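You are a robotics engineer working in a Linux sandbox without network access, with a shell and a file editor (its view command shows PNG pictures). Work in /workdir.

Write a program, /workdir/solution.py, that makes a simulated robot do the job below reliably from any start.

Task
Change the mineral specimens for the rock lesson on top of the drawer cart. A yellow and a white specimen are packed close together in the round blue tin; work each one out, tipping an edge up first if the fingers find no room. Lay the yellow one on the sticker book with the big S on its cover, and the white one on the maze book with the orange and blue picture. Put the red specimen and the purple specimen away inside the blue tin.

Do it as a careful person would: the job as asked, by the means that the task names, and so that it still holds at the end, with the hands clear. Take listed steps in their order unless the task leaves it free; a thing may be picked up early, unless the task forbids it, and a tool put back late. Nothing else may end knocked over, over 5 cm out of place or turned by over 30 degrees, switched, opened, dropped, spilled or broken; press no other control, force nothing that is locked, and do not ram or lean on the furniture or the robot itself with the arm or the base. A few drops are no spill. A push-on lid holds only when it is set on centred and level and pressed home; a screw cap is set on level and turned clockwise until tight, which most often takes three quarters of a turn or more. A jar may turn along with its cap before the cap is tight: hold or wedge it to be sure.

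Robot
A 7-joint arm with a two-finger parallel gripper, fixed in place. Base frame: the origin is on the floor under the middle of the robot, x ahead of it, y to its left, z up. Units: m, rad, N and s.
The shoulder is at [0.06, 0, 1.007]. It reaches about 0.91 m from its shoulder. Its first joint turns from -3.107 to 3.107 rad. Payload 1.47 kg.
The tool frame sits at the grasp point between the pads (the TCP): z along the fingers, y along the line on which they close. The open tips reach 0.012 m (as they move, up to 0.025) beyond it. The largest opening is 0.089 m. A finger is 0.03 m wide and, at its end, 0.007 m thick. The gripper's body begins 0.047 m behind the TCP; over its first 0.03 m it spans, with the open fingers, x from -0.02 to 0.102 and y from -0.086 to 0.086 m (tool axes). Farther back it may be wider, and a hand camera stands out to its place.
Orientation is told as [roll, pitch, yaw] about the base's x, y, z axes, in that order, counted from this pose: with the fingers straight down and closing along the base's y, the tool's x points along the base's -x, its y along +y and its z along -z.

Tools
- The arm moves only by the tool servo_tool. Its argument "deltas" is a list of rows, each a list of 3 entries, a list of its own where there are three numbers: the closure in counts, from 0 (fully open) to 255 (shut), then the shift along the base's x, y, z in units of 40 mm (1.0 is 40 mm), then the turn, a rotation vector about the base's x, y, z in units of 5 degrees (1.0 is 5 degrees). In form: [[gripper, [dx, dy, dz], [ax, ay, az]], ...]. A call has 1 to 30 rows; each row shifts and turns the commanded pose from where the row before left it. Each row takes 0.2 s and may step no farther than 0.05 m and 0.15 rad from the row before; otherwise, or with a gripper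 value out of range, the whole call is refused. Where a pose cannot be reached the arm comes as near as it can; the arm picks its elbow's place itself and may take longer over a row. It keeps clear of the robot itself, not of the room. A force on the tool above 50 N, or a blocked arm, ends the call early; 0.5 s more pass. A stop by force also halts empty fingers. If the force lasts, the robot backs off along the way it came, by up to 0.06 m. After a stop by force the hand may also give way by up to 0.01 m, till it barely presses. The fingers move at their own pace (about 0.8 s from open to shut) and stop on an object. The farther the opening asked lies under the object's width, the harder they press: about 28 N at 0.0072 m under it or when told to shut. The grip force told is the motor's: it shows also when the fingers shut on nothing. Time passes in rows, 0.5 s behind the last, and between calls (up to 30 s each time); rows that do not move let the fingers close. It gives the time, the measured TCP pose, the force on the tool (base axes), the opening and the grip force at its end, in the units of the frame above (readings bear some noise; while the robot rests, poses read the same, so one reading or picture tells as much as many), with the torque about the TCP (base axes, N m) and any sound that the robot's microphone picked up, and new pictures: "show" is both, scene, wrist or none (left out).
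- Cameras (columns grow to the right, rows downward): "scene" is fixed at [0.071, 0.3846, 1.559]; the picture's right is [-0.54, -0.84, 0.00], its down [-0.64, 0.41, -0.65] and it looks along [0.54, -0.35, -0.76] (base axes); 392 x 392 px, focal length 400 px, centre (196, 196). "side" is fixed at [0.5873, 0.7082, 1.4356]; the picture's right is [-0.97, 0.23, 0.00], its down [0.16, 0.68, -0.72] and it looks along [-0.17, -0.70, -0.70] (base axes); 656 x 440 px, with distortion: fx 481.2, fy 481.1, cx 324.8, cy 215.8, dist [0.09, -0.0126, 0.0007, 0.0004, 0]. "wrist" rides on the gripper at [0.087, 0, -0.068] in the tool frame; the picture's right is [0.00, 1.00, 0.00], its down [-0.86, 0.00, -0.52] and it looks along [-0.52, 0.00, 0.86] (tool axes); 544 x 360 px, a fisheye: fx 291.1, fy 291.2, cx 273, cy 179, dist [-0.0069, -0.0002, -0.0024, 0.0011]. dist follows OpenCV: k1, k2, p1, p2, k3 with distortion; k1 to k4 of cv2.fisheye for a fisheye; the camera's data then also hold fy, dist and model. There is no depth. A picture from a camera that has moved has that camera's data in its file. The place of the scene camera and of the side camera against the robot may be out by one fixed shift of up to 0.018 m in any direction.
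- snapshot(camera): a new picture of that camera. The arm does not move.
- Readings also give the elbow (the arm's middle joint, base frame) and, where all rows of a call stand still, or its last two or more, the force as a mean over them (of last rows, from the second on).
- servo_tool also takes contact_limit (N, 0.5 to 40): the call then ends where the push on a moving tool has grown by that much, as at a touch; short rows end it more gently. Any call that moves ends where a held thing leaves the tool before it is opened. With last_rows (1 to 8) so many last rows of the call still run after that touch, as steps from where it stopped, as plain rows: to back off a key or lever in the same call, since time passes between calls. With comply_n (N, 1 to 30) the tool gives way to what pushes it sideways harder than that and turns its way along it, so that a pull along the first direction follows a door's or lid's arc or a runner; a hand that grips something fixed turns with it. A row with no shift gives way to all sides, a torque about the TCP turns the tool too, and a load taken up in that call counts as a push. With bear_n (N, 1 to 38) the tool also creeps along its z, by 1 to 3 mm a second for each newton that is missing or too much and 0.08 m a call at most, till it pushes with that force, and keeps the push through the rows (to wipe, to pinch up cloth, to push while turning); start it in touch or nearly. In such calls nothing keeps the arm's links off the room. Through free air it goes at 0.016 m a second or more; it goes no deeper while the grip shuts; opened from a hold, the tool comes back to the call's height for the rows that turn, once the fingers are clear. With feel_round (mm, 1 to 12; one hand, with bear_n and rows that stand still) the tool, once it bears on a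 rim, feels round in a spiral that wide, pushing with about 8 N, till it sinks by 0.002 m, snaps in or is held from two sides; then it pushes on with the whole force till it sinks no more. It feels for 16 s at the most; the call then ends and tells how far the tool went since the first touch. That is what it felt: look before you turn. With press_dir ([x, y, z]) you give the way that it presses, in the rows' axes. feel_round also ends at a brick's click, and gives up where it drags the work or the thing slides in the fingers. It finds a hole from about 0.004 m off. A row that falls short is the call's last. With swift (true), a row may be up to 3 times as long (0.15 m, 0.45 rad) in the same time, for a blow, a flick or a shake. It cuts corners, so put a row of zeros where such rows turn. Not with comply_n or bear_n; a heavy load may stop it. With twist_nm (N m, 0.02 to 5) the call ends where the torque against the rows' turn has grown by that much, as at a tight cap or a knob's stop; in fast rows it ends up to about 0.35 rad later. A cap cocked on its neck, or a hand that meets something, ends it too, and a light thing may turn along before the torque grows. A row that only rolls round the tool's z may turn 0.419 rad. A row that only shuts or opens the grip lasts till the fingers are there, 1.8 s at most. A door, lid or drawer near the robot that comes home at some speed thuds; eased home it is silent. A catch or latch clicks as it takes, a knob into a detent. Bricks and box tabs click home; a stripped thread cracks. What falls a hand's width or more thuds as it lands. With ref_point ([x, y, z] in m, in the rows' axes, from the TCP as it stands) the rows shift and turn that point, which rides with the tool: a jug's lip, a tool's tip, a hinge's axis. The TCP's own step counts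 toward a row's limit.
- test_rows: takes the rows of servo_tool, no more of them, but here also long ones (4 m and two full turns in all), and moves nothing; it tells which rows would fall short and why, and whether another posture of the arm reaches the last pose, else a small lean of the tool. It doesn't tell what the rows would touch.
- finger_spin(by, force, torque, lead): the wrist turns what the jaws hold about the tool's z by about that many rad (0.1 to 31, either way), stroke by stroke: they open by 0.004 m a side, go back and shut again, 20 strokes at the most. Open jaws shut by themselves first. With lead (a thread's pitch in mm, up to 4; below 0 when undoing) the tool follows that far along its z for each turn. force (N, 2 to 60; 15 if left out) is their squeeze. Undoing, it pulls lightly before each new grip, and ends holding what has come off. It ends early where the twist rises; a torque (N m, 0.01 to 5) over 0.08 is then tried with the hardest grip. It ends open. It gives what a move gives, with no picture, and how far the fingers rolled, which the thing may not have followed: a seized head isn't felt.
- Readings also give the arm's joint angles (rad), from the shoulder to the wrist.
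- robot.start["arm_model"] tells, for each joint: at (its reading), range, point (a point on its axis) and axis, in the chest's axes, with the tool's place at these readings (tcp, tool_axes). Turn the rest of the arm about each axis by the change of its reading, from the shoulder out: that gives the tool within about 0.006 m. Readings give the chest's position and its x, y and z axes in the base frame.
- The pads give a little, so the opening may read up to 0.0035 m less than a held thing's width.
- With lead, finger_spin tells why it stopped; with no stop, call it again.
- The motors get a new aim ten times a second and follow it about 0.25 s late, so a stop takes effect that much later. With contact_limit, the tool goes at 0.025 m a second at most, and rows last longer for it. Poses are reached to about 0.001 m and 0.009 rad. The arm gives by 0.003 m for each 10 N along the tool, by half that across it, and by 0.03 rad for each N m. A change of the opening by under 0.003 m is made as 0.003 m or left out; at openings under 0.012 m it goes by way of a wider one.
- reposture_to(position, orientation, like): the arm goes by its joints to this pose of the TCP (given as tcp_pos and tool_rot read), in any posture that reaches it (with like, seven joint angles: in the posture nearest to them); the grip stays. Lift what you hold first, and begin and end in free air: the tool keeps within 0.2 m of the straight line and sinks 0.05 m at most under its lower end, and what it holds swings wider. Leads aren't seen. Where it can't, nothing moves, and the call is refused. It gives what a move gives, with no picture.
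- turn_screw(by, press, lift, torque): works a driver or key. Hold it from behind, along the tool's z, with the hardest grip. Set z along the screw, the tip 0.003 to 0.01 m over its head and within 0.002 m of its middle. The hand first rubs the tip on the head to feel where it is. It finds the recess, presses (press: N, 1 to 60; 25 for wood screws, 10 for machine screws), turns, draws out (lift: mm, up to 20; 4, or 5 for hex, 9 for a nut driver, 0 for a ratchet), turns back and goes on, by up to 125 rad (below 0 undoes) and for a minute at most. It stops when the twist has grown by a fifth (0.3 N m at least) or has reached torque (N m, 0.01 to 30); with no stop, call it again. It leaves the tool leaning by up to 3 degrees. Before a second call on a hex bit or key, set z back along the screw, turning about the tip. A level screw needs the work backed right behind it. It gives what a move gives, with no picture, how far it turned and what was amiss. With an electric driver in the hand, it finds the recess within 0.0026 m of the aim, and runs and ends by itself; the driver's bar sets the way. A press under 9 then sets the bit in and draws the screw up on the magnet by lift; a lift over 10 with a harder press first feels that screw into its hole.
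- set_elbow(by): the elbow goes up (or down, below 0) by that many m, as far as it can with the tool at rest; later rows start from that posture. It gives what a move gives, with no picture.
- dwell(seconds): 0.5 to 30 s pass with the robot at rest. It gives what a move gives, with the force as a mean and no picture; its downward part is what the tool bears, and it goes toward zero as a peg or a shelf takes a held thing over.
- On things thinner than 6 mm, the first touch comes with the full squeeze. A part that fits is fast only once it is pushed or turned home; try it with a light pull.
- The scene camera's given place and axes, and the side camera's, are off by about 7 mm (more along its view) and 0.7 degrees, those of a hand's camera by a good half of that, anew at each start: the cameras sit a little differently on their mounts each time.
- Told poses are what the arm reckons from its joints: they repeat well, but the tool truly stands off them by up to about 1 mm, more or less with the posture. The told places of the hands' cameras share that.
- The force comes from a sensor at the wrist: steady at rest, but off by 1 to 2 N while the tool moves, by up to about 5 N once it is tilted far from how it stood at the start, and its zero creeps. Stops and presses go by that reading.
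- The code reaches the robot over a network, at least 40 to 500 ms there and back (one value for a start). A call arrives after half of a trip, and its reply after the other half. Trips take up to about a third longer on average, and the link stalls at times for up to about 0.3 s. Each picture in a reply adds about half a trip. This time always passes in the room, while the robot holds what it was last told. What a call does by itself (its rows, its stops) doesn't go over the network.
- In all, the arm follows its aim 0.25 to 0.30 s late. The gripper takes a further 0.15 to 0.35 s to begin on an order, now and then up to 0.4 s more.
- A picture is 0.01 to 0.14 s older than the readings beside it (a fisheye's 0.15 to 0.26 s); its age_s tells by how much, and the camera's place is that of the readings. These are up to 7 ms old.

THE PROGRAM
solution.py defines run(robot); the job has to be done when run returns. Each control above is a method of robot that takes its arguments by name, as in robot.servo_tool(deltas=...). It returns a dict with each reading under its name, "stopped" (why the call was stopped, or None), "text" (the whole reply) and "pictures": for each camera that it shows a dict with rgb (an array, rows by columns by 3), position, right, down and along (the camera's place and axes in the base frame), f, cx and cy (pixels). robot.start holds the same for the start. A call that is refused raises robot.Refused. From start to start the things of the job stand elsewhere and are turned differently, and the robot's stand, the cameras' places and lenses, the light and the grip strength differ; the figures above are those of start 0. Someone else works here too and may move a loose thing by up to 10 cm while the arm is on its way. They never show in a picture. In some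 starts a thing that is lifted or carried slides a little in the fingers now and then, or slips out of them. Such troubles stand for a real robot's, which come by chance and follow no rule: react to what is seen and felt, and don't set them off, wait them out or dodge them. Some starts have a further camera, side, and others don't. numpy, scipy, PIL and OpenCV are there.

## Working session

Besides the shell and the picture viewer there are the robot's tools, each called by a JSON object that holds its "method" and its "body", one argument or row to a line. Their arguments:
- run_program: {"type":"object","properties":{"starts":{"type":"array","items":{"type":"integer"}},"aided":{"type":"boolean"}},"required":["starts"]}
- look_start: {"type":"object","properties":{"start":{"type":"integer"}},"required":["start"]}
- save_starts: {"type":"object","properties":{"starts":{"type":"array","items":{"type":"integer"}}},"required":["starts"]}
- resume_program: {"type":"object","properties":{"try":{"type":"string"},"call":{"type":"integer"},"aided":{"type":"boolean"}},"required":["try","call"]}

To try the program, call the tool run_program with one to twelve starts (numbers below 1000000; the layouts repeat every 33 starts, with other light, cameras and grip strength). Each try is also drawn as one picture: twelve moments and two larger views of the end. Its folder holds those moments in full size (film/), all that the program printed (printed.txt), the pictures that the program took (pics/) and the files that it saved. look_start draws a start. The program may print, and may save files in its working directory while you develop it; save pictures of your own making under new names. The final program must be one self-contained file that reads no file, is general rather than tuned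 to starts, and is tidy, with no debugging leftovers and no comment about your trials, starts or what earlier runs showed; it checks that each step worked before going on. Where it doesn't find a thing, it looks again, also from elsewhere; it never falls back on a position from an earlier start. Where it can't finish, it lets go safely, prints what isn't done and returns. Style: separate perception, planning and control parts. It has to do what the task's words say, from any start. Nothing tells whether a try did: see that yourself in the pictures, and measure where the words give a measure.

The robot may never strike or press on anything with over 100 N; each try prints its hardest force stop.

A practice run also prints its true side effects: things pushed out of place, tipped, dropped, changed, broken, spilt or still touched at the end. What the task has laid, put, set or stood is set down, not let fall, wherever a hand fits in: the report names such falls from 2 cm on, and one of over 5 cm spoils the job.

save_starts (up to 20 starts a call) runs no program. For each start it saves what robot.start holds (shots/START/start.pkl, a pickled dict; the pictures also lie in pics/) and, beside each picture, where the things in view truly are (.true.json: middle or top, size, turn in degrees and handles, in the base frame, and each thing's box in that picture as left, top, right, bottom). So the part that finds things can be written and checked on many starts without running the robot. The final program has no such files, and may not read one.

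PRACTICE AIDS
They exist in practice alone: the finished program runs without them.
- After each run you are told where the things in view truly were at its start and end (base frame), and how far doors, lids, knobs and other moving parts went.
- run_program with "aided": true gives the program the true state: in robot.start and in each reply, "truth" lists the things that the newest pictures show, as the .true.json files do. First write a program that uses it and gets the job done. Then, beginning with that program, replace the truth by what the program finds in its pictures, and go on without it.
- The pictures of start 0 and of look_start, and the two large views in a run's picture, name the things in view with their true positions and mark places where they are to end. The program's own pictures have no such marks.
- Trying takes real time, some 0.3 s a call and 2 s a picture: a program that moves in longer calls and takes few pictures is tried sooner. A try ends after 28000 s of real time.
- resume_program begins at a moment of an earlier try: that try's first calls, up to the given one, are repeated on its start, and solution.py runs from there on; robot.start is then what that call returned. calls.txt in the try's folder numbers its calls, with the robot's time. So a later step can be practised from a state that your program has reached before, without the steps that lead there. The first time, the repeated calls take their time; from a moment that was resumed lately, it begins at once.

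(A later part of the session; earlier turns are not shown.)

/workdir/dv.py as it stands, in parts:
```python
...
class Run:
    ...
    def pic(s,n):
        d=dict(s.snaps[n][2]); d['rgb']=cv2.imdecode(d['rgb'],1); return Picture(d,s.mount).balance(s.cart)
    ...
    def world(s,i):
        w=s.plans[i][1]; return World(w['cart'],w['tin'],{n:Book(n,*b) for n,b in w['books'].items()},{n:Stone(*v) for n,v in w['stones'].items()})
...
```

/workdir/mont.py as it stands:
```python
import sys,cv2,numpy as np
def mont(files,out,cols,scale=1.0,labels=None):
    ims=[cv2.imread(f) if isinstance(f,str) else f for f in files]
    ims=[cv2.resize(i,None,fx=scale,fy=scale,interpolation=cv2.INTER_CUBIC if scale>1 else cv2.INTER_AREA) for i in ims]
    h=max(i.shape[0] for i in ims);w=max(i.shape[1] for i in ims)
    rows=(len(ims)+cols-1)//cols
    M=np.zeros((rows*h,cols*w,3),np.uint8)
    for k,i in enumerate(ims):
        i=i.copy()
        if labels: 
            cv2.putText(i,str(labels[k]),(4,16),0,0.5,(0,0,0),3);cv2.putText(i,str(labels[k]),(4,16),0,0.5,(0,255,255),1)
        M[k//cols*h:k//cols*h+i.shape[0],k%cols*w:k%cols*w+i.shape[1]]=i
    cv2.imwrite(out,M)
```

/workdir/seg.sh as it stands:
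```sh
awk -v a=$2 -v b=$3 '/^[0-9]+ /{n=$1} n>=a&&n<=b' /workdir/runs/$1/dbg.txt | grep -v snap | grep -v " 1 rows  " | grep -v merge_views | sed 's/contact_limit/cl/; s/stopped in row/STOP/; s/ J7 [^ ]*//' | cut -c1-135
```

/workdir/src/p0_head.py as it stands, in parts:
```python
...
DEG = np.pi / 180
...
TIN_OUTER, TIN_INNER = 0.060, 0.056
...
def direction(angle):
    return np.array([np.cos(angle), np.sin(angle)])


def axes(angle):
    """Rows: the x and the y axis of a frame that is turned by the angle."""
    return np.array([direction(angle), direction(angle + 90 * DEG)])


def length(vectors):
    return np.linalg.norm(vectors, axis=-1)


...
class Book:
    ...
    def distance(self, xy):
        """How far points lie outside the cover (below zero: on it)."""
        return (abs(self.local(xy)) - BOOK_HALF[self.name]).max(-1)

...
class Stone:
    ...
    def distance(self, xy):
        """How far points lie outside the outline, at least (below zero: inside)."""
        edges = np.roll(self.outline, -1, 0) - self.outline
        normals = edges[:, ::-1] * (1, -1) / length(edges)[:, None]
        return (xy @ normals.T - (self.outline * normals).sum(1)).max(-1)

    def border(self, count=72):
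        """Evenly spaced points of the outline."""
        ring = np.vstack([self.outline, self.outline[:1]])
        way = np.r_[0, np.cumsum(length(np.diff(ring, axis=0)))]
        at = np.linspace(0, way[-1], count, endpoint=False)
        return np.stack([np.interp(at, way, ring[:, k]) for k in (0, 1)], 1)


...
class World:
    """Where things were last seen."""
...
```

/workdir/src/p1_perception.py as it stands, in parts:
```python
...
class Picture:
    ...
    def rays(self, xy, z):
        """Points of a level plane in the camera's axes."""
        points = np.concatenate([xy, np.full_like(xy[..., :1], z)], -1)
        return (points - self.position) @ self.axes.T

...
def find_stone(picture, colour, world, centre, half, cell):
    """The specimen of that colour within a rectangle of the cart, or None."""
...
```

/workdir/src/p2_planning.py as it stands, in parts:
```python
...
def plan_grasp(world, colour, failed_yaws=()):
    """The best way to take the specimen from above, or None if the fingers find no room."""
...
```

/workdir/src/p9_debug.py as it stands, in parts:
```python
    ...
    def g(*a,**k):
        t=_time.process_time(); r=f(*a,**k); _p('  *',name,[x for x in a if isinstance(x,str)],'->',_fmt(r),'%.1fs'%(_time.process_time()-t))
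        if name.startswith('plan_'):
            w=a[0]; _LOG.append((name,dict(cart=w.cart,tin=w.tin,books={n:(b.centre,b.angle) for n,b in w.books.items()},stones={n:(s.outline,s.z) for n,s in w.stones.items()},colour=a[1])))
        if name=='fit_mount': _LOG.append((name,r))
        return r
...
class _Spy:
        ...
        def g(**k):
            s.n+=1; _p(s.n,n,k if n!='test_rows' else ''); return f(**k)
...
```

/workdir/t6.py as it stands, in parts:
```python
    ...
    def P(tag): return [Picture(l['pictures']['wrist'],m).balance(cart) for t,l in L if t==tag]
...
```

View /workdir/v/a.png

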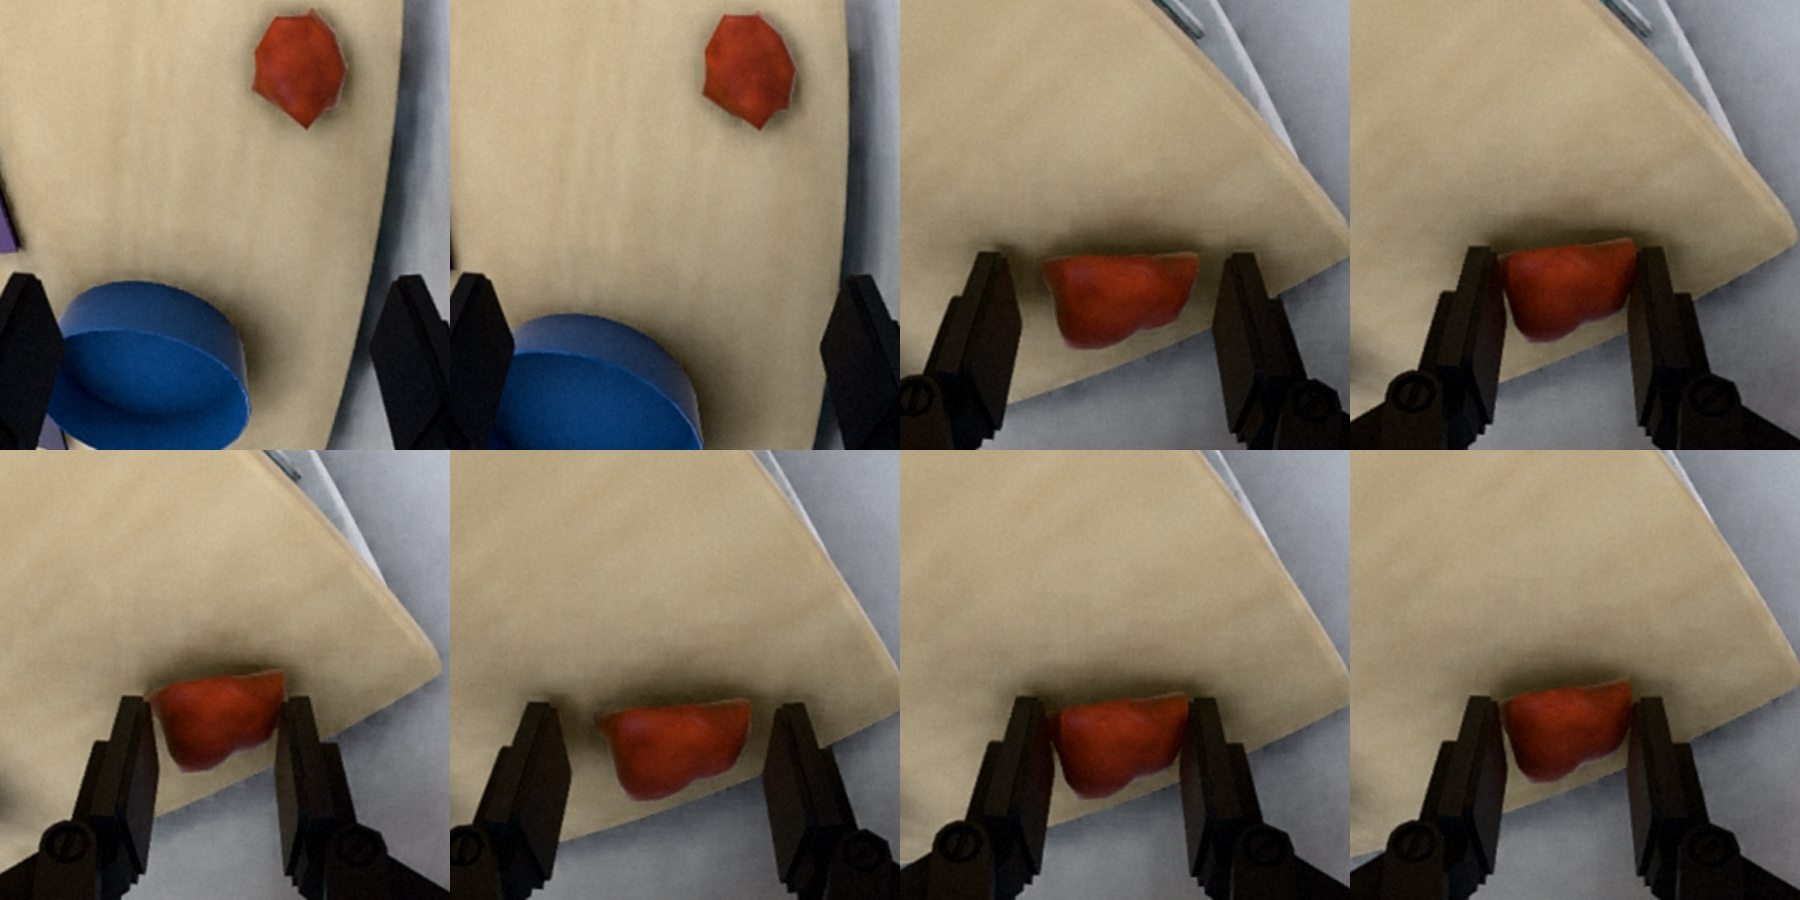

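```bash
cd /workdir && cat > t11.py <<'E'
import sys,glob,re,numpy as np
KN={'y':'pyrite','w':'quartz','r':'jasper','p':'amethyst'}
rows=[]
for d in sorted(sum((glob.glob(f'runs/{r}_start*') for r in sys.argv[2:]),[])):
    L=open(d+'/dbg.txt').read().splitlines(); T={}
    for i,l in enumerate(L):
        if 'truth' in l: T[l.split()[1]]=(eval(re.search(r'\[.*\]',l)[0]),float(l.split()[-2]),float(l.split()[-1]))
        if m:=re.search(r"plan_grasp \['(\w)\w+'\] -> .*yaw (\S+) lean (\d+).* w (\S+) cost (\S+)\)",l):
            if m[1] not in sys.argv[1]: continue
            t=T[KN[m[1]]]; rel=(float(m[2])-t[1]+180)%360-180
            seq=[];out='';z0=None;st=False
            for k in L[i+1:]:
                if 'plan_grasp' in k: break
                if 'still_there' in k: st=True
                if k.startswith('seat'): out+=' s'+k[5:]; st=False
                if 'held thing left' in k: out+=' SLIP@'+k.split()[0]
                mm=re.search(r'(\d+) rows .*?\[(\S+), (\S+), (\S+)\] \[.*\] g (\d+) (\S+) (\S+) \[(.*?)\]',k)
                if mm:
                    if not st and not seq: z0=float(mm[4]); f0=eval(mm[8])[2]
                    elif st and mm[1]=='2': seq.append('w%.1f/%.0fN dz%.1f F%.1f'%(float(mm[6])*1e3,float(mm[7]),(float(mm[4])-z0)*1e3,eval(mm[8])[2]-f0))
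            rows.append((m[1],rel,'%s %s rel%4.0f tilt%3.0f lean%2s w%.0f c%s | %s |%s'%(d[5:].replace('_start','.'),m[1],rel,t[2],m[3],float(m[4])*1e3,m[5],'; '.join(seq[:1]+seq[1:][-1:]),out)))
for r in sorted(rows): print(r[2])
E
python t11.py rp 009 010 011
```

```text
011.17 p rel-129 tilt  0 lean 2 w37 c0.34 |  |
010.12 p rel-126 tilt  0 lean12 w38 c1.56 | w39.2/27N dz0.1 F0.1; w47.5/0N dz4.2 F0.1 |
010.7 p rel-125 tilt  0 lean 0 w36 c0.00 | w37.7/27N dz0.1 F2.6; w46.0/0N dz0.2 F-0.2 |
011.17 p rel-124 tilt  0 lean 0 w37 c0.13 | w37.8/18N dz0.4 F0.0; w37.8/18N dz0.5 F0.2 | s0.2
010.6 p rel-123 tilt  0 lean 6 w37 c0.82 | w38.0/22N dz0.1 F0.0; w45.6/0N dz3.9 F0.0 |
010.13 p rel-122 tilt  0 lean16 w38 c2.04 | w38.2/21N dz0.0 F2.5; w46.8/0N dz3.8 F0.0 |
010.2 p rel-121 tilt  0 lean 0 w36 c0.45 | w37.7/27N dz0.1 F0.0; w46.3/0N dz4.2 F0.0 |
011.14 p rel-121 tilt  0 lean 0 w37 c0.07 | w37.4/16N dz0.2 F-0.3 | s0.0
011.15 p rel-121 tilt  0 lean 6 w38 c0.72 | w37.6/18N dz0.0 F-0.1 | s0.2
011.2 p rel-121 tilt  0 lean 0 w36 c0.47 | w37.9/16N dz0.0 F-0.1; w37.7/18N dz0.1 F0.0 | s0.1
011.7 p rel-120 tilt  0 lean 0 w36 c0.03 | w37.7/18N dz0.1 F0.1; w37.7/17N dz-0.5 F0.0 | s0.3
010.7 p rel-119 tilt  0 lean 0 w36 c0.00 | w37.7/27N dz0.2 F0.2; w46.0/0N dz0.0 F-0.4 |
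010.9 p rel-119 tilt  0 lean 0 w37 c0.23 | w37.4/22N dz0.0 F-0.1; w45.4/0N dz4.1 F0.1 |
010.7 p rel-118 tilt  0 lean 0 w36 c0.00 | w37.7/27N dz0.1 F-0.1; w46.0/0N dz-0.1 F-0.2 |
010.7 p rel-118 tilt  0 lean 0 w36 c0.00 | w37.7/27N dz0.1 F-0.1; w46.0/0N dz-0.1 F0.0 |
010.7 p rel-118 tilt  0 lean 0 w36 c0.01 | w37.7/27N dz0.1 F0.3; w46.0/0N dz0.0 F0.5 |
010.7 p rel-118 tilt  0 lean 0 w36 c0.03 | w37.7/27N dz0.1 F2.2; w46.0/0N dz0.1 F0.1 |
010.7 p rel-118 tilt  0 lean 0 w37 c0.02 | w37.7/27N dz0.0 F-0.1; w46.0/0N dz0.1 F0.6 |
010.5 p rel -29 tilt  0 lean 8 w40 c1.33 | w42.0/18N dz0.1 F0.1 | SLIP@317
010.1 p rel -18 tilt  0 lean 6 w40 c1.14 | w39.4/18N dz-0.1 F0.1; w48.0/0N dz3.8 F0.0 |
011.5 p rel -10 tilt  0 lean 0 w37 c0.29 | w38.7/18N dz0.1 F0.0; w38.7/17N dz0.3 F0.0 | s0.2
011.16 p rel  -6 tilt  0 lean 0 w38 c0.53 | w38.9/18N dz0.2 F0.1 | s0.3
010.3 p rel  58 tilt  0 lean 0 w36 c0.28 | w37.6/20N dz0.2 F-0.1; w46.4/0N dz4.8 F0.1 |
011.3 p rel  58 tilt  0 lean 0 w36 c0.28 | w37.6/16N dz0.0 F0.1; w37.6/18N dz0.1 F0.3 | s0.4
011.19 p rel  59 tilt  0 lean 0 w37 c0.07 | w37.7/16N dz0.0 F0.1; w37.7/18N dz0.1 F0.2 | s0.1
010.10 p rel  61 tilt  0 lean 0 w36 c0.30 | w37.6/17N dz0.1 F0.0; w45.2/0N dz4.3 F-0.1 |
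010.11 p rel  62 tilt  0 lean 0 w36 c0.37 | w37.5/16N dz0.0 F0.0; w46.4/0N dz4.7 F0.0 |
011.16 p rel  65 tilt  0 lean12 w37 c2.06 |  |
009.4 p rel 116 tilt154 lean 0 w37 c0.31 | w38.0/22N dz0.0 F0.0; w46.0/0N dz4.1 F0.0 |
011.18 p rel 169 tilt  0 lean 0 w38 c0.40 | w38.9/18N dz0.7 F2.4 | s0.2
009.0 p rel 172 tilt  0 lean 0 w39 c0.45 | w38.7/17N dz0.0 F0.0; w46.5/0N dz4.2 F0.2 |
010.8 p rel 172 tilt  0 lean 0 w38 c0.36 | w38.3/16N dz0.1 F0.3; w46.5/0N dz4.0 F0.0 |
011.8 p rel 172 tilt  0 lean 0 w38 c0.29 | w38.3/16N dz0.5 F-0.1 | s0.2
009.4 p rel 175 tilt  0 lean 2 w38 c0.44 | w38.5/20N dz0.1 F0.2; w32.5/0N dz69.1 F0.0 | SLIP@156
011.3 r rel-179 tilt  0 lean 0 w38 c0.39 | w40.8/16N dz0.0 F0.0; w40.8/17N dz0.1 F0.2 | s2.4
011.16 r rel-171 tilt  0 lean 0 w39 c0.05 | w40.8/17N dz0.1 F0.1; w40.8/18N dz0.2 F0.1 | s0.9
010.10 r rel-163 tilt  0 lean 6 w39 c0.72 | w39.6/16N dz0.8 F2.6; w47.5/0N dz6.3 F0.3 |
011.15 r rel-145 tilt  0 lean10 w41 c1.79 | w39.2/17N dz1.4 F3.2; w38.0/17N dz1.7 F3.1 | SLIP@141 s8.3
011.15 r rel-145 tilt  0 lean12 w40 c1.98 | w38.4/16N dz2.3 F4.3; w40.8/2N dz2.6 F0.2 | SLIP@326 SLIP@329 s9.0
011.15 r rel-140 tilt  0 lean10 w41 c1.73 | w40.4/18N dz0.8 F1.3 | SLIP@240 s10.3
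011.15 r rel-140 tilt  0 lean10 w41 c1.77 | w39.2/17N dz2.6 F3.3; w39.6/15N dz1.5 F2.5 | SLIP@172 s8.9
011.15 r rel-140 tilt  0 lean20 w40 c4.59 | w38.4/16N dz2.0 F3.0; w37.6/17N dz2.4 F3.0 | SLIP@389 s13.1
011.15 r rel-139 tilt  0 lean10 w40 c1.53 | w39.6/16N dz2.8 F3.9 | SLIP@298 s6.5
011.15 r rel-139 tilt  0 lean10 w40 c1.66 | w40.4/17N dz0.6 F2.2 | SLIP@269 s11.1
011.15 r rel-139 tilt  0 lean10 w41 c1.85 | w38.8/16N dz3.6 F4.2; w44.4/1N dz3.1 F0.3 | SLIP@107 SLIP@110 s10.4
011.15 r rel-139 tilt  0 lean18 w40 c2.89 | w40.4/14N dz1.9 F2.6 | SLIP@358 s14.9
010.3 r rel-126 tilt  0 lean18 w42 c3.82 | w41.6/16N dz1.1 F2.2 | SLIP@90
011.3 r rel -86 tilt  0 lean12 w47 c3.76 | w50.4/18N dz0.0 F0.0; w50.4/16N dz0.2 F0.1 | s0.3
010.12 r rel -71 tilt  0 lean16 w48 c4.02 | w49.0/22N dz0.1 F-0.1; w56.2/0N dz3.2 F-0.1 |
010.8 r rel -32 tilt  0 lean20 w42 c4.26 | w43.2/16N dz0.0 F0.0; w50.8/0N dz4.0 F0.1 |
011.8 r rel -17 tilt  0 lean14 w40 c2.13 | w40.3/16N dz0.1 F-0.3 | s0.5
011.19 r rel  -8 tilt  0 lean 2 w39 c0.33 | w39.5/18N dz0.1 F0.2 | s0.4
010.8 r rel  -7 tilt  0 lean16 w38 c1.88 | w38.3/16N dz0.5 F2.2 | SLIP@107
009.0 r rel  -4 tilt  0 lean 0 w39 c0.09 | w39.9/22N dz0.1 F0.1; w48.9/0N dz4.8 F0.0 |
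010.13 r rel  -4 tilt  0 lean 0 w39 c0.00 | w40.0/27N dz0.1 F0.2; w49.0/0N dz5.2 F-0.1 |
009.0 r rel   3 tilt  0 lean 0 w39 c0.16 |  |
011.17 r rel   3 tilt  0 lean10 w40 c1.66 | w40.6/18N dz0.1 F0.0 | s2.3
010.9 r rel   5 tilt  0 lean 4 w39 c0.42 | w40.7/28N dz0.0 F0.0; w49.3/0N dz3.9 F0.2 |
010.11 r rel   6 tilt  0 lean 0 w37 c0.28 | w40.8/23N dz0.1 F0.4; w48.9/0N dz7.6 F0.0 |
010.6 r rel   6 tilt  0 lean12 w39 c1.08 | w40.5/24N dz0.1 F0.0; w47.7/0N dz5.5 F0.1 |
010.2 r rel  12 tilt  0 lean 0 w38 c0.31 | w41.2/22N dz0.1 F0.2; w48.9/0N dz4.2 F0.0 |
010.8 r rel  14 tilt  0 lean18 w40 c3.80 | w30.4/12N dz4.6 F8.3; w24.8/0N dz8.8 F-0.4 |
011.14 r rel  15 tilt  0 lean 6 w39 c0.50 | w38.2/18N dz2.3 F4.0 | s2.8
011.17 r rel  17 tilt  0 lean10 w39 c1.22 | w38.4/16N dz3.1 F4.2 | s4.5
011.17 r rel  17 tilt  0 lean10 w39 c1.22 | w38.4/18N dz3.2 F4.0 | s3.9
011.14 r rel  20 tilt  0 lean 6 w39 c0.50 | w38.2/16N dz2.4 F2.8 | s2.7
010.2 r rel  22 tilt  0 lean 2 w38 c0.56 |  |
010.2 r rel  40 tilt  0 lean12 w39 c1.64 | w38.4/16N dz-0.2 F-0.4; w46.1/0N dz0.6 F-0.5 |
011.2 r rel  40 tilt  0 lean 8 w39 c1.29 | w37.7/16N dz1.6 F3.3; w39.2/16N dz-0.5 F0.3 | s0.4
010.11 r rel  42 tilt  0 lean 6 w39 c0.90 |  |
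010.1 r rel  50 tilt  0 lean12 w41 c1.93 | w37.8/16N dz1.5 F2.9; w44.9/0N dz6.9 F-0.2 |
010.1 r rel 124 tilt  0 lean12 w47 c3.31 |  |
010.7 r rel 161 tilt  0 lean10 w39 c1.18 | w40.0/27N dz0.6 F2.4; w45.5/0N dz3.9 F-0.2 |
011.7 r rel 161 tilt  0 lean 8 w39 c1.03 | w40.0/19N dz0.7 F0.0 | s1.1
010.7 r rel 164 tilt  0 lean 2 w39 c0.25 | w40.3/27N dz0.2 F-0.1; w48.4/0N dz0.9 F0.1 |
009.4 r rel 166 tilt  0 lean 2 w37 c0.36 | w40.0/26N dz0.1 F0.0; w48.5/0N dz4.9 F0.0 |
010.7 r rel 168 tilt  0 lean 2 w38 c0.22 | w39.5/27N dz0.5 F2.5; w47.3/0N dz0.5 F0.3 |
009.4 r rel 170 tilt  0 lean 0 w38 c0.21 |  |
010.5 r rel 171 tilt  0 lean 0 w39 c0.37 |  |
010.5 r rel 173 tilt  0 lean 0 w39 c0.35 | w39.6/18N dz0.1 F0.1; w44.4/0N dz0.3 F0.1 |
010.7 r rel 173 tilt  0 lean 2 w38 c0.22 | w39.5/28N dz0.1 F0.0; w47.6/0N dz0.0 F0.0 |
010.7 r rel 173 tilt  0 lean 2 w39 c0.19 | w39.5/27N dz-1.1 F-0.1; w47.3/0N dz-0.9 F0.2 |
010.7 r rel 174 tilt  0 lean 2 w38 c0.25 | w39.5/27N dz0.4 F1.8; w47.6/0N dz0.4 F-0.1 |
010.5 r rel 176 tilt  0 lean 0 w38 c0.23 | w39.9/19N dz0.0 F0.0; w45.9/0N dz0.7 F0.1 |
011.18 r rel 177 tilt  0 lean 0 w38 c0.33 | w40.0/18N dz0.0 F-0.1; w40.0/19N dz0.1 F0.1 | s0.2
010.5 r rel 178 tilt  0 lean 0 w38 c0.18 | w39.9/19N dz-0.1 F0.0; w48.0/0N dz3.8 F0.1 |
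011.5 r rel 178 tilt  0 lean 0 w38 c0.29 | w40.5/18N dz0.1 F0.0; w39.9/18N dz0.3 F0.1 | s1.9
010.7 r rel 179 tilt  0 lean 2 w39 c0.24 | w40.0/27N dz-0.3 F0.2; w48.1/0N dz0.0 F-0.1 |
```

```bash
cd /workdir && sh seg.sh 011_start16 24 38; python t11.py yw 011 | cut -c1-130
```

```text
  * plan_grasp ['yellow'] -> Grasp(Pose([0.5266 0.1424 0.796 ] yaw -10 lean 0) open 0.0465 w 0.0315 cost 0.50) 0.6s
26 t 41.8 2 rows  [0.5459, 0.0681, 0.8821] [  0  25 -90] g 122 0.0461 0.0 [0.2, 0.0, 0.0] 
27 t 45.1 12 rows  [0.5276, 0.1426, 0.8849] [  0   0 -10] g 122 0.0461 0.0 [0.2, 0.0, -0.4] 
28 t 50.4 22 rows {'cl': 3.5} [0.5267, 0.1423, 0.8203] [  0   0 -10] g 122 0.0461 0.1 [-0.2, 0.1, -0.3] 
  * still_there ['yellow'] -> True 0.0s
31 t 54.0 2 rows  [0.5268, 0.1423, 0.8207] [  0   0 -10] g 176 0.0312 18.6 [-0.2, 0.0, 0.0] 
      truth pyrite [0.522, 0.142, 0.805] 180.0 0
      truth quartz [0.574, 0.144, 0.808] 180.0 0
34 t 57.3 4 rows  [0.5267, 0.1424, 0.8298] [  0   0 -10] g 176 0.0312 18.2 [-0.1, 0.3, -0.9] 
      truth pyrite [0.522, 0.142, 0.814] 180.0 0
      truth pyrite [0.522, 0.143, 0.814] 180.0 0
seat 4.1
  * slid_in_fingers ['yellow'] -> True 0.0s
37 t 62.2 10 rows {'cl': 3.5} [0.5269, 0.1429, 0.8207] [  0   0 -10] g 176 0.0312 18.8 [0.0, -0.3, -0.2] STOP 10: the force on the tool
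      truth pyrite [0.522, 0.143, 0.805] 180.0 0
38 t 63.8 2 rows  [0.5268, 0.1429, 0.8207] [  0   0 -10] g 142 0.0391 0.1 [-0.3, 0.0, -0.1] 
011.14 w rel-180 tilt  0 lean 0 w35 c0.22 | w34.9/18N dz0.1 F0.1 | s0.1
011.2 w rel-180 tilt  0 lean 0 w35 c0.24 | w34.9/18N dz0.1 F0.0 | s0.4
011.5 w rel-180 tilt  0 lean 4 w35 c0.64 | w34.8/18N dz0.1 F-0.3 | s0.9
011.7 w rel-180 tilt  0 lean 4 w34 c0.54 | w34.8/19N dz0.2 F0.2 | s0.3
011.16 w rel-175 tilt  0 lean 4 w35 c0.49 | w35.3/19N dz0.0 F0.1 | s1.1
011.17 w rel-175 tilt  0 lean 0 w35 c0.37 | w35.5/18N dz0.0 F0.4 | SLIP@106 s11.1
011.18 w rel-175 tilt  0 lean 4 w34 c0.55 | w35.3/19N dz0.3 F0.2 | s0.1
011.19 w rel-175 tilt  0 lean 0 w35 c0.39 | w35.6/18N dz0.2 F0.2 | s0.0 SLIP@71
011.3 w rel-175 tilt  0 lean 4 w35 c0.56 | w35.2/19N dz0.0 F0.1 | s0.3
011.8 w rel-175 tilt  0 lean 4 w35 c0.50 | w35.6/16N dz0.0 F-0.2 | s0.9 SLIP@71
011.15 w rel-170 tilt  0 lean 0 w33 c0.21 | w35.6/17N dz0.1 F-0.1; w35.6/18N dz0.2 F0.0 | s0.3
011.17 w rel-170 tilt  0 lean 0 w35 c0.11 | w35.5/18N dz0.0 F0.3 | s0.3
011.8 w rel-167 tilt  0 lean 4 w35 c1.56 | w35.3/16N dz0.0 F-0.1 | s2.2
011.19 w rel-165 tilt  0 lean 0 w36 c3.14 | w34.8/18N dz0.0 F0.0 | s0.2
011.17 y rel  38 tilt  0 lean 0 w44 c5.42 | w44.5/18N dz0.1 F0.5 | s1.7 SLIP@212
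011.16 y rel 155 tilt  0 lean 0 w33 c4.41 | w33.6/16N dz0.2 F0.5 | s3.4
011.17 y rel 155 tilt  0 lean 0 w34 c4.17 | w32.6/17N dz1.4 F2.9; w32.3/17N dz0.8 F1.2 | s3.9
011.17 y rel 168 tilt  0 lean 0 w32 c2.33 | w31.4/18N dz0.0 F0.1 | s2.4 SLIP@190
011.14 y rel 170 tilt  0 lean 0 w32 c0.79 | w31.3/18N dz0.0 F-0.2 | s3.2
011.15 y rel 170 tilt  0 lean 0 w32 c0.47 | w31.2/19N dz0.0 F0.3 | s3.0
011.16 y rel 170 tilt  0 lean 0 w31 c0.41 | w31.2/19N dz0.0 F0.1 | s5.1
011.16 y rel 170 tilt  0 lean 0 w32 c0.50 | w31.2/19N dz0.1 F0.1 | s4.1
011.16 y rel 170 tilt  0 lean 0 w32 c3.58 | w31.2/19N dz0.1 F0.1 | s4.1
011.17 y rel 170 tilt  0 lean 0 w32 c0.76 | w31.4/18N dz0.0 F0.0 | s4.4
011.17 y rel 170 tilt  0 lean 0 w32 c0.97 | w31.4/18N dz0.0 F0.5; w31.4/19N dz0.1 F0.4 | s3.7
011.17 y rel 170 tilt  0 lean 0 w32 c4.01 | w31.4/18N dz0.0 F0.2 | s3.7
011.18 y rel 170 tilt  0 lean 0 w32 c0.73 | w31.1/19N dz0.0 F-0.1 | s3.3
011.19 y rel 170 tilt  0 lean 0 w32 c0.69 | w31.2/18N dz0.0 F0.1 | s2.8
011.2 y rel 170 tilt  0 lean 0 w32 c0.85 | w31.2/18N dz-0.5 F0.1 | s3.5
011.3 y rel 170 tilt  0 lean 0 w32 c0.72 | w31.2/18N dz0.0 F-0.1 | s2.6
011.5 y rel 170 tilt  0 lean 0 w32 c0.84 | w31.2/17N dz0.0 F0.1 | s3.3
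011.7 y rel 170 tilt  0 lean 0 w31 c0.75 | w31.2/19N dz0.1 F0.2 | s3.0
011.8 y rel 170 tilt  0 lean 0 w32 c0.49 | w31.4/18N dz0.0 F-0.2 | s3.5
011.17 y rel 176 tilt165 lean 0 w36 c0.03 | w41.6/0N dz-0.2 F0.5; w37.8/1N dz0.2 F1.8 | SLIP@228
011.17 y rel 177 tilt165 lean 0 w36 c0.25 | w32.3/1N dz0.5 F1.2; w32.6/17N dz0.6 F2.4 | s3.2
```

```bash
cd /workdir && cat > t12.py <<'E'
from dv import *
import sys
for d in sorted(sum((glob.glob(f'runs/{r}_start*') for r in sys.argv[1:]),[])):
    r=Run(d[5:]); L=open(d+'/dbg.txt').read().splitlines(); sn=[]; pi=-1; o=[]
    for l in L:
        if ' snap wrist' in l: sn.append(int(l.split()[0]))
        if '* plan_' in l: pi+=1
        if l.startswith('seat'):
            w=r.world(pi); c=r.plans[pi][1]['colour']; a=[]
            for n in sn[-2:]:
                p=r.pic(n); s=find_stone(p,c,w,w.stones[c].centre,0.06,0.0007)
                _,y,z=p.rays(s.outline,s.z).T; a.append(np.arctan2(y,z).max())
            dz=r.snaps[sn[-1]][3][KN[c]][0][2]-r.snaps[sn[-2]][3][KN[c]][0][2]
            o.append('%s %s/%.1f(%.0f)'%(c[0],l[5:],(a[0]-a[1])/DEG,dz*1e3))
    print(d[14:],' '.join(o))
E
python t12.py 011
```

```text
14 y 3.2/-0.3(9) w 0.1/-0.1(9) r 2.8/0.8(5) r 2.7/1.2(5) p 0.0/-0.1(9)
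15 y 3.0/-0.8(9) w 0.3/0.0(9) r 10.4/2.6(0) r 8.3/2.2(0) r 8.9/1.9(0) p 0.2/0.0(9) r 10.3/2.4(0) r 11.1/2.8(0) r 6.5/1.2(0) r 9.0/2.4(0) r 14.9/3.4(0) r 13.1/2.7(-1)
16 y 4.1/-0.0(9) y 5.1/0.2(9) y 4.1/0.5(9) w 1.1/0.5(9) y 3.4/0.6(8) r 0.9/0.0(9) p 0.3/-0.1(9)
17 y 4.4/0.4(9) y 3.7/0.5(9) y 3.7/0.6(10) w 11.1/3.7(0) w 0.3/-0.1(9) y 3.9/1.0(7) y 2.4/-0.0(9) y 1.7/0.3(8) y 3.2/0.4(8) r 4.5/0.2(3) r 3.9/0.0(3) r 2.3/0.1(8) p 0.2/-0.0(8)
18 y 3.3/0.2(9) w 0.1/0.0(9) r 0.2/-0.0(8) p 0.2/-0.0(8)
19 y 2.8/-0.4(9) w 0.0/-0.1(9) w 0.2/-0.1(10) r 0.4/0.0(7) p 0.1/-0.0(8)
2 y 3.5/0.2(9) w 0.4/-0.1(8) r 0.4/0.0(8) p 0.1/-0.0(9)
3 y 2.6/-0.7(9) w 0.3/0.0(9) r 0.3/-0.0(8) r 2.4/0.1(8) p 0.4/-0.2(9)
5 y 3.3/0.2(9) w 0.9/0.8(9) r 1.9/-0.1(8) p 0.2/0.1(9)
7 y 3.0/0.2(9) w 0.3/-0.1(9) r 1.1/0.4(8) p 0.3/-0.1(9)
8 y 3.5/-0.3(9) w 0.9/0.4(9) w 2.2/1.0(9) r 0.5/-0.1(9) p 0.2/-0.1(9)
```

```bash
cd /workdir && cat > t13.py <<'E'
from dv import *
import sys
im=np.full((500,2000,3),255,np.uint8)
for d in sorted(glob.glob('runs/011_start*')):
    r=Run(d[5:]); L=open(d+'/dbg.txt').read().splitlines(); pi=-1
    for l in L:
        if ' snap wrist' in l: n=int(l.split()[0])
        if '* plan_' in l:
            pi+=1
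            if 'plan_grasp' in l:
                w=r.world(pi); c=r.plans[pi][1]['colour']; p,yaw,tilt=r.snaps[n][3][KN[c]]
                if tilt>3: continue
                o=(w.stones[c].outline-w.stones[c].centre)@axes(yaw*DEG).T
                k=list(KN).index(c)
                cv2.polylines(im,[np.int32(o*(7000,-7000)+(250+500*k,250))],True,(0,0,0),1,cv2.LINE_AA)
cv2.imwrite('v/a.png',im)
E
python t13.py
```

```text
(no output)
```

View /workdir/v/a.png

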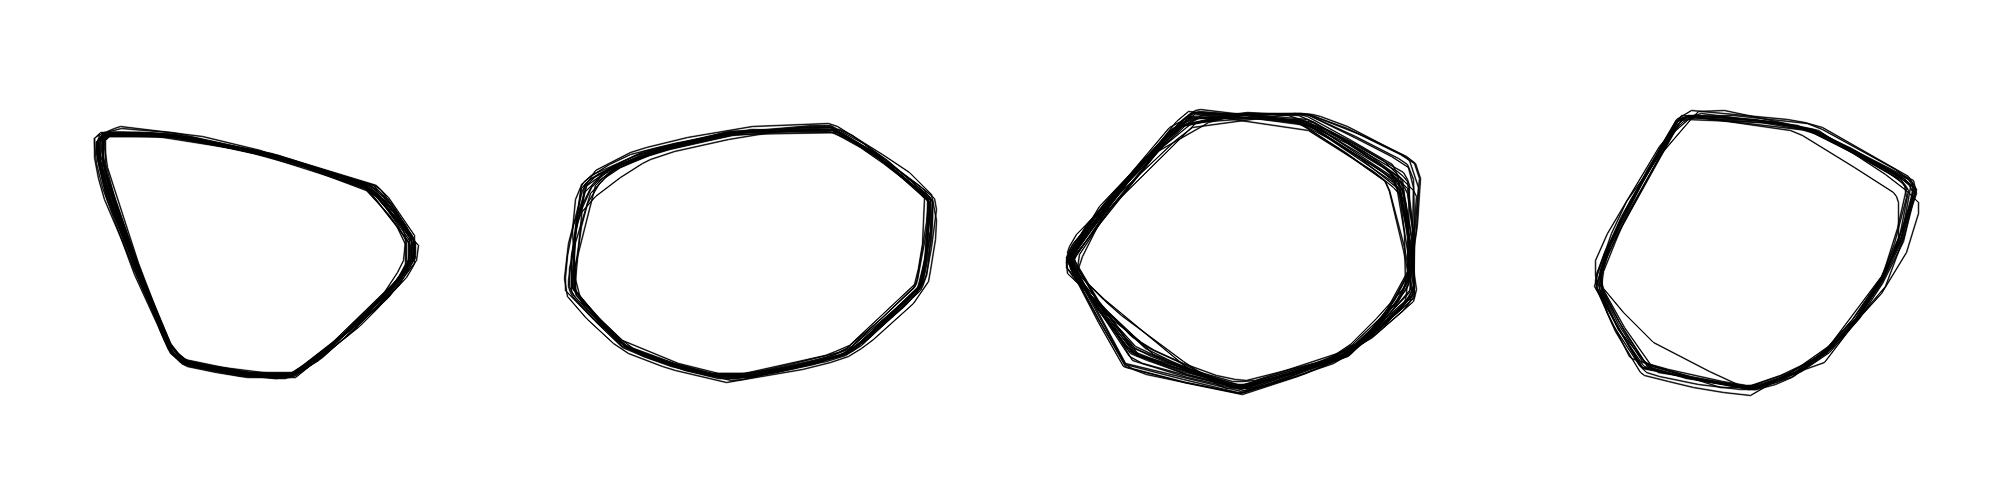

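```bash
cd /workdir && nproc && cat > t14.py <<'E'
from dv import *
from multiprocessing import Pool
r=Run('011_start18')
W=[r.world(i) for i,p in enumerate(r.plans) if p[0]=='plan_grasp']
S={c:w.stones[c].outline-w.stones[c].centre for c,w in zip(KN,W)}
def case(a):
    c,seed,two=a; g=np.random.default_rng(seed)
    w=World(W[0].cart,W[0].tin.copy(),W[0].books,{})
    w.tin[0]=w.wall-g.uniform(0.10,0.125)
    if two: w.stones['white']=Stone(-S['white']*-1+w.tin+(0.025,0),0.812)
    for _ in range(5000):
        o=S[c]@axes(g.uniform(0,6.28)); d=direction(g.uniform(0,6.28))
        t=max(t for t in np.arange(0,0.045,0.0005) if length(o+t*d).max()<TIN_INNER-0.001)
        s=Stone(o+t*d+w.tin,0.806)
        if not two or w.stones['white'].distance(s.border()).min()>0: break
    w.stones[c]=s
    gr=plan_grasp(w,c); g2=plan_grasp(w,'white') if two else None
    return (gr.cost if gr else 99),(g2.cost if g2 else 99)
print(W[0].wall-W[0].tin[0])
with Pool(4) as P:
    for c,two in [('yellow',1),('yellow',0),('white',0),('red',0)]:
        R=np.array(P.map(case,[(c,s,two) for s in range(40)]))
        print(c,two,np.round(np.sort(R[:,0])[1::3],1),np.round(np.sort(R[:,1])[1::5],1) if two else '')
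E
time python t14.py
```

```text
2
0.11589625450627528
yellow 1 [ 1.2  2.4  3.8  5.7  7.   7.8  8.2  9.   9.4  9.9 12.8 16.3 21.7] [0.7 0.7 0.9 1.  1.1 1.7 2.6 6.1]
yellow 0 [ 1.2  1.9  2.4  3.7  4.3  5.   6.1  6.9  7.3  8.9 10.9 12.4 17.4] 
white 0 [ 0.9  1.5  2.5  2.9  3.6  5.   6.5 10.6 11.2 11.7 12.3 13.2 14. ] 
red 0 [2.  2.1 2.2 2.4 2.8 3.5 5.2 7.  7.6 8.5 8.7 9.  9.8] 
real	0m25.224s
user	0m48.422s
sys	0m0.058s
```

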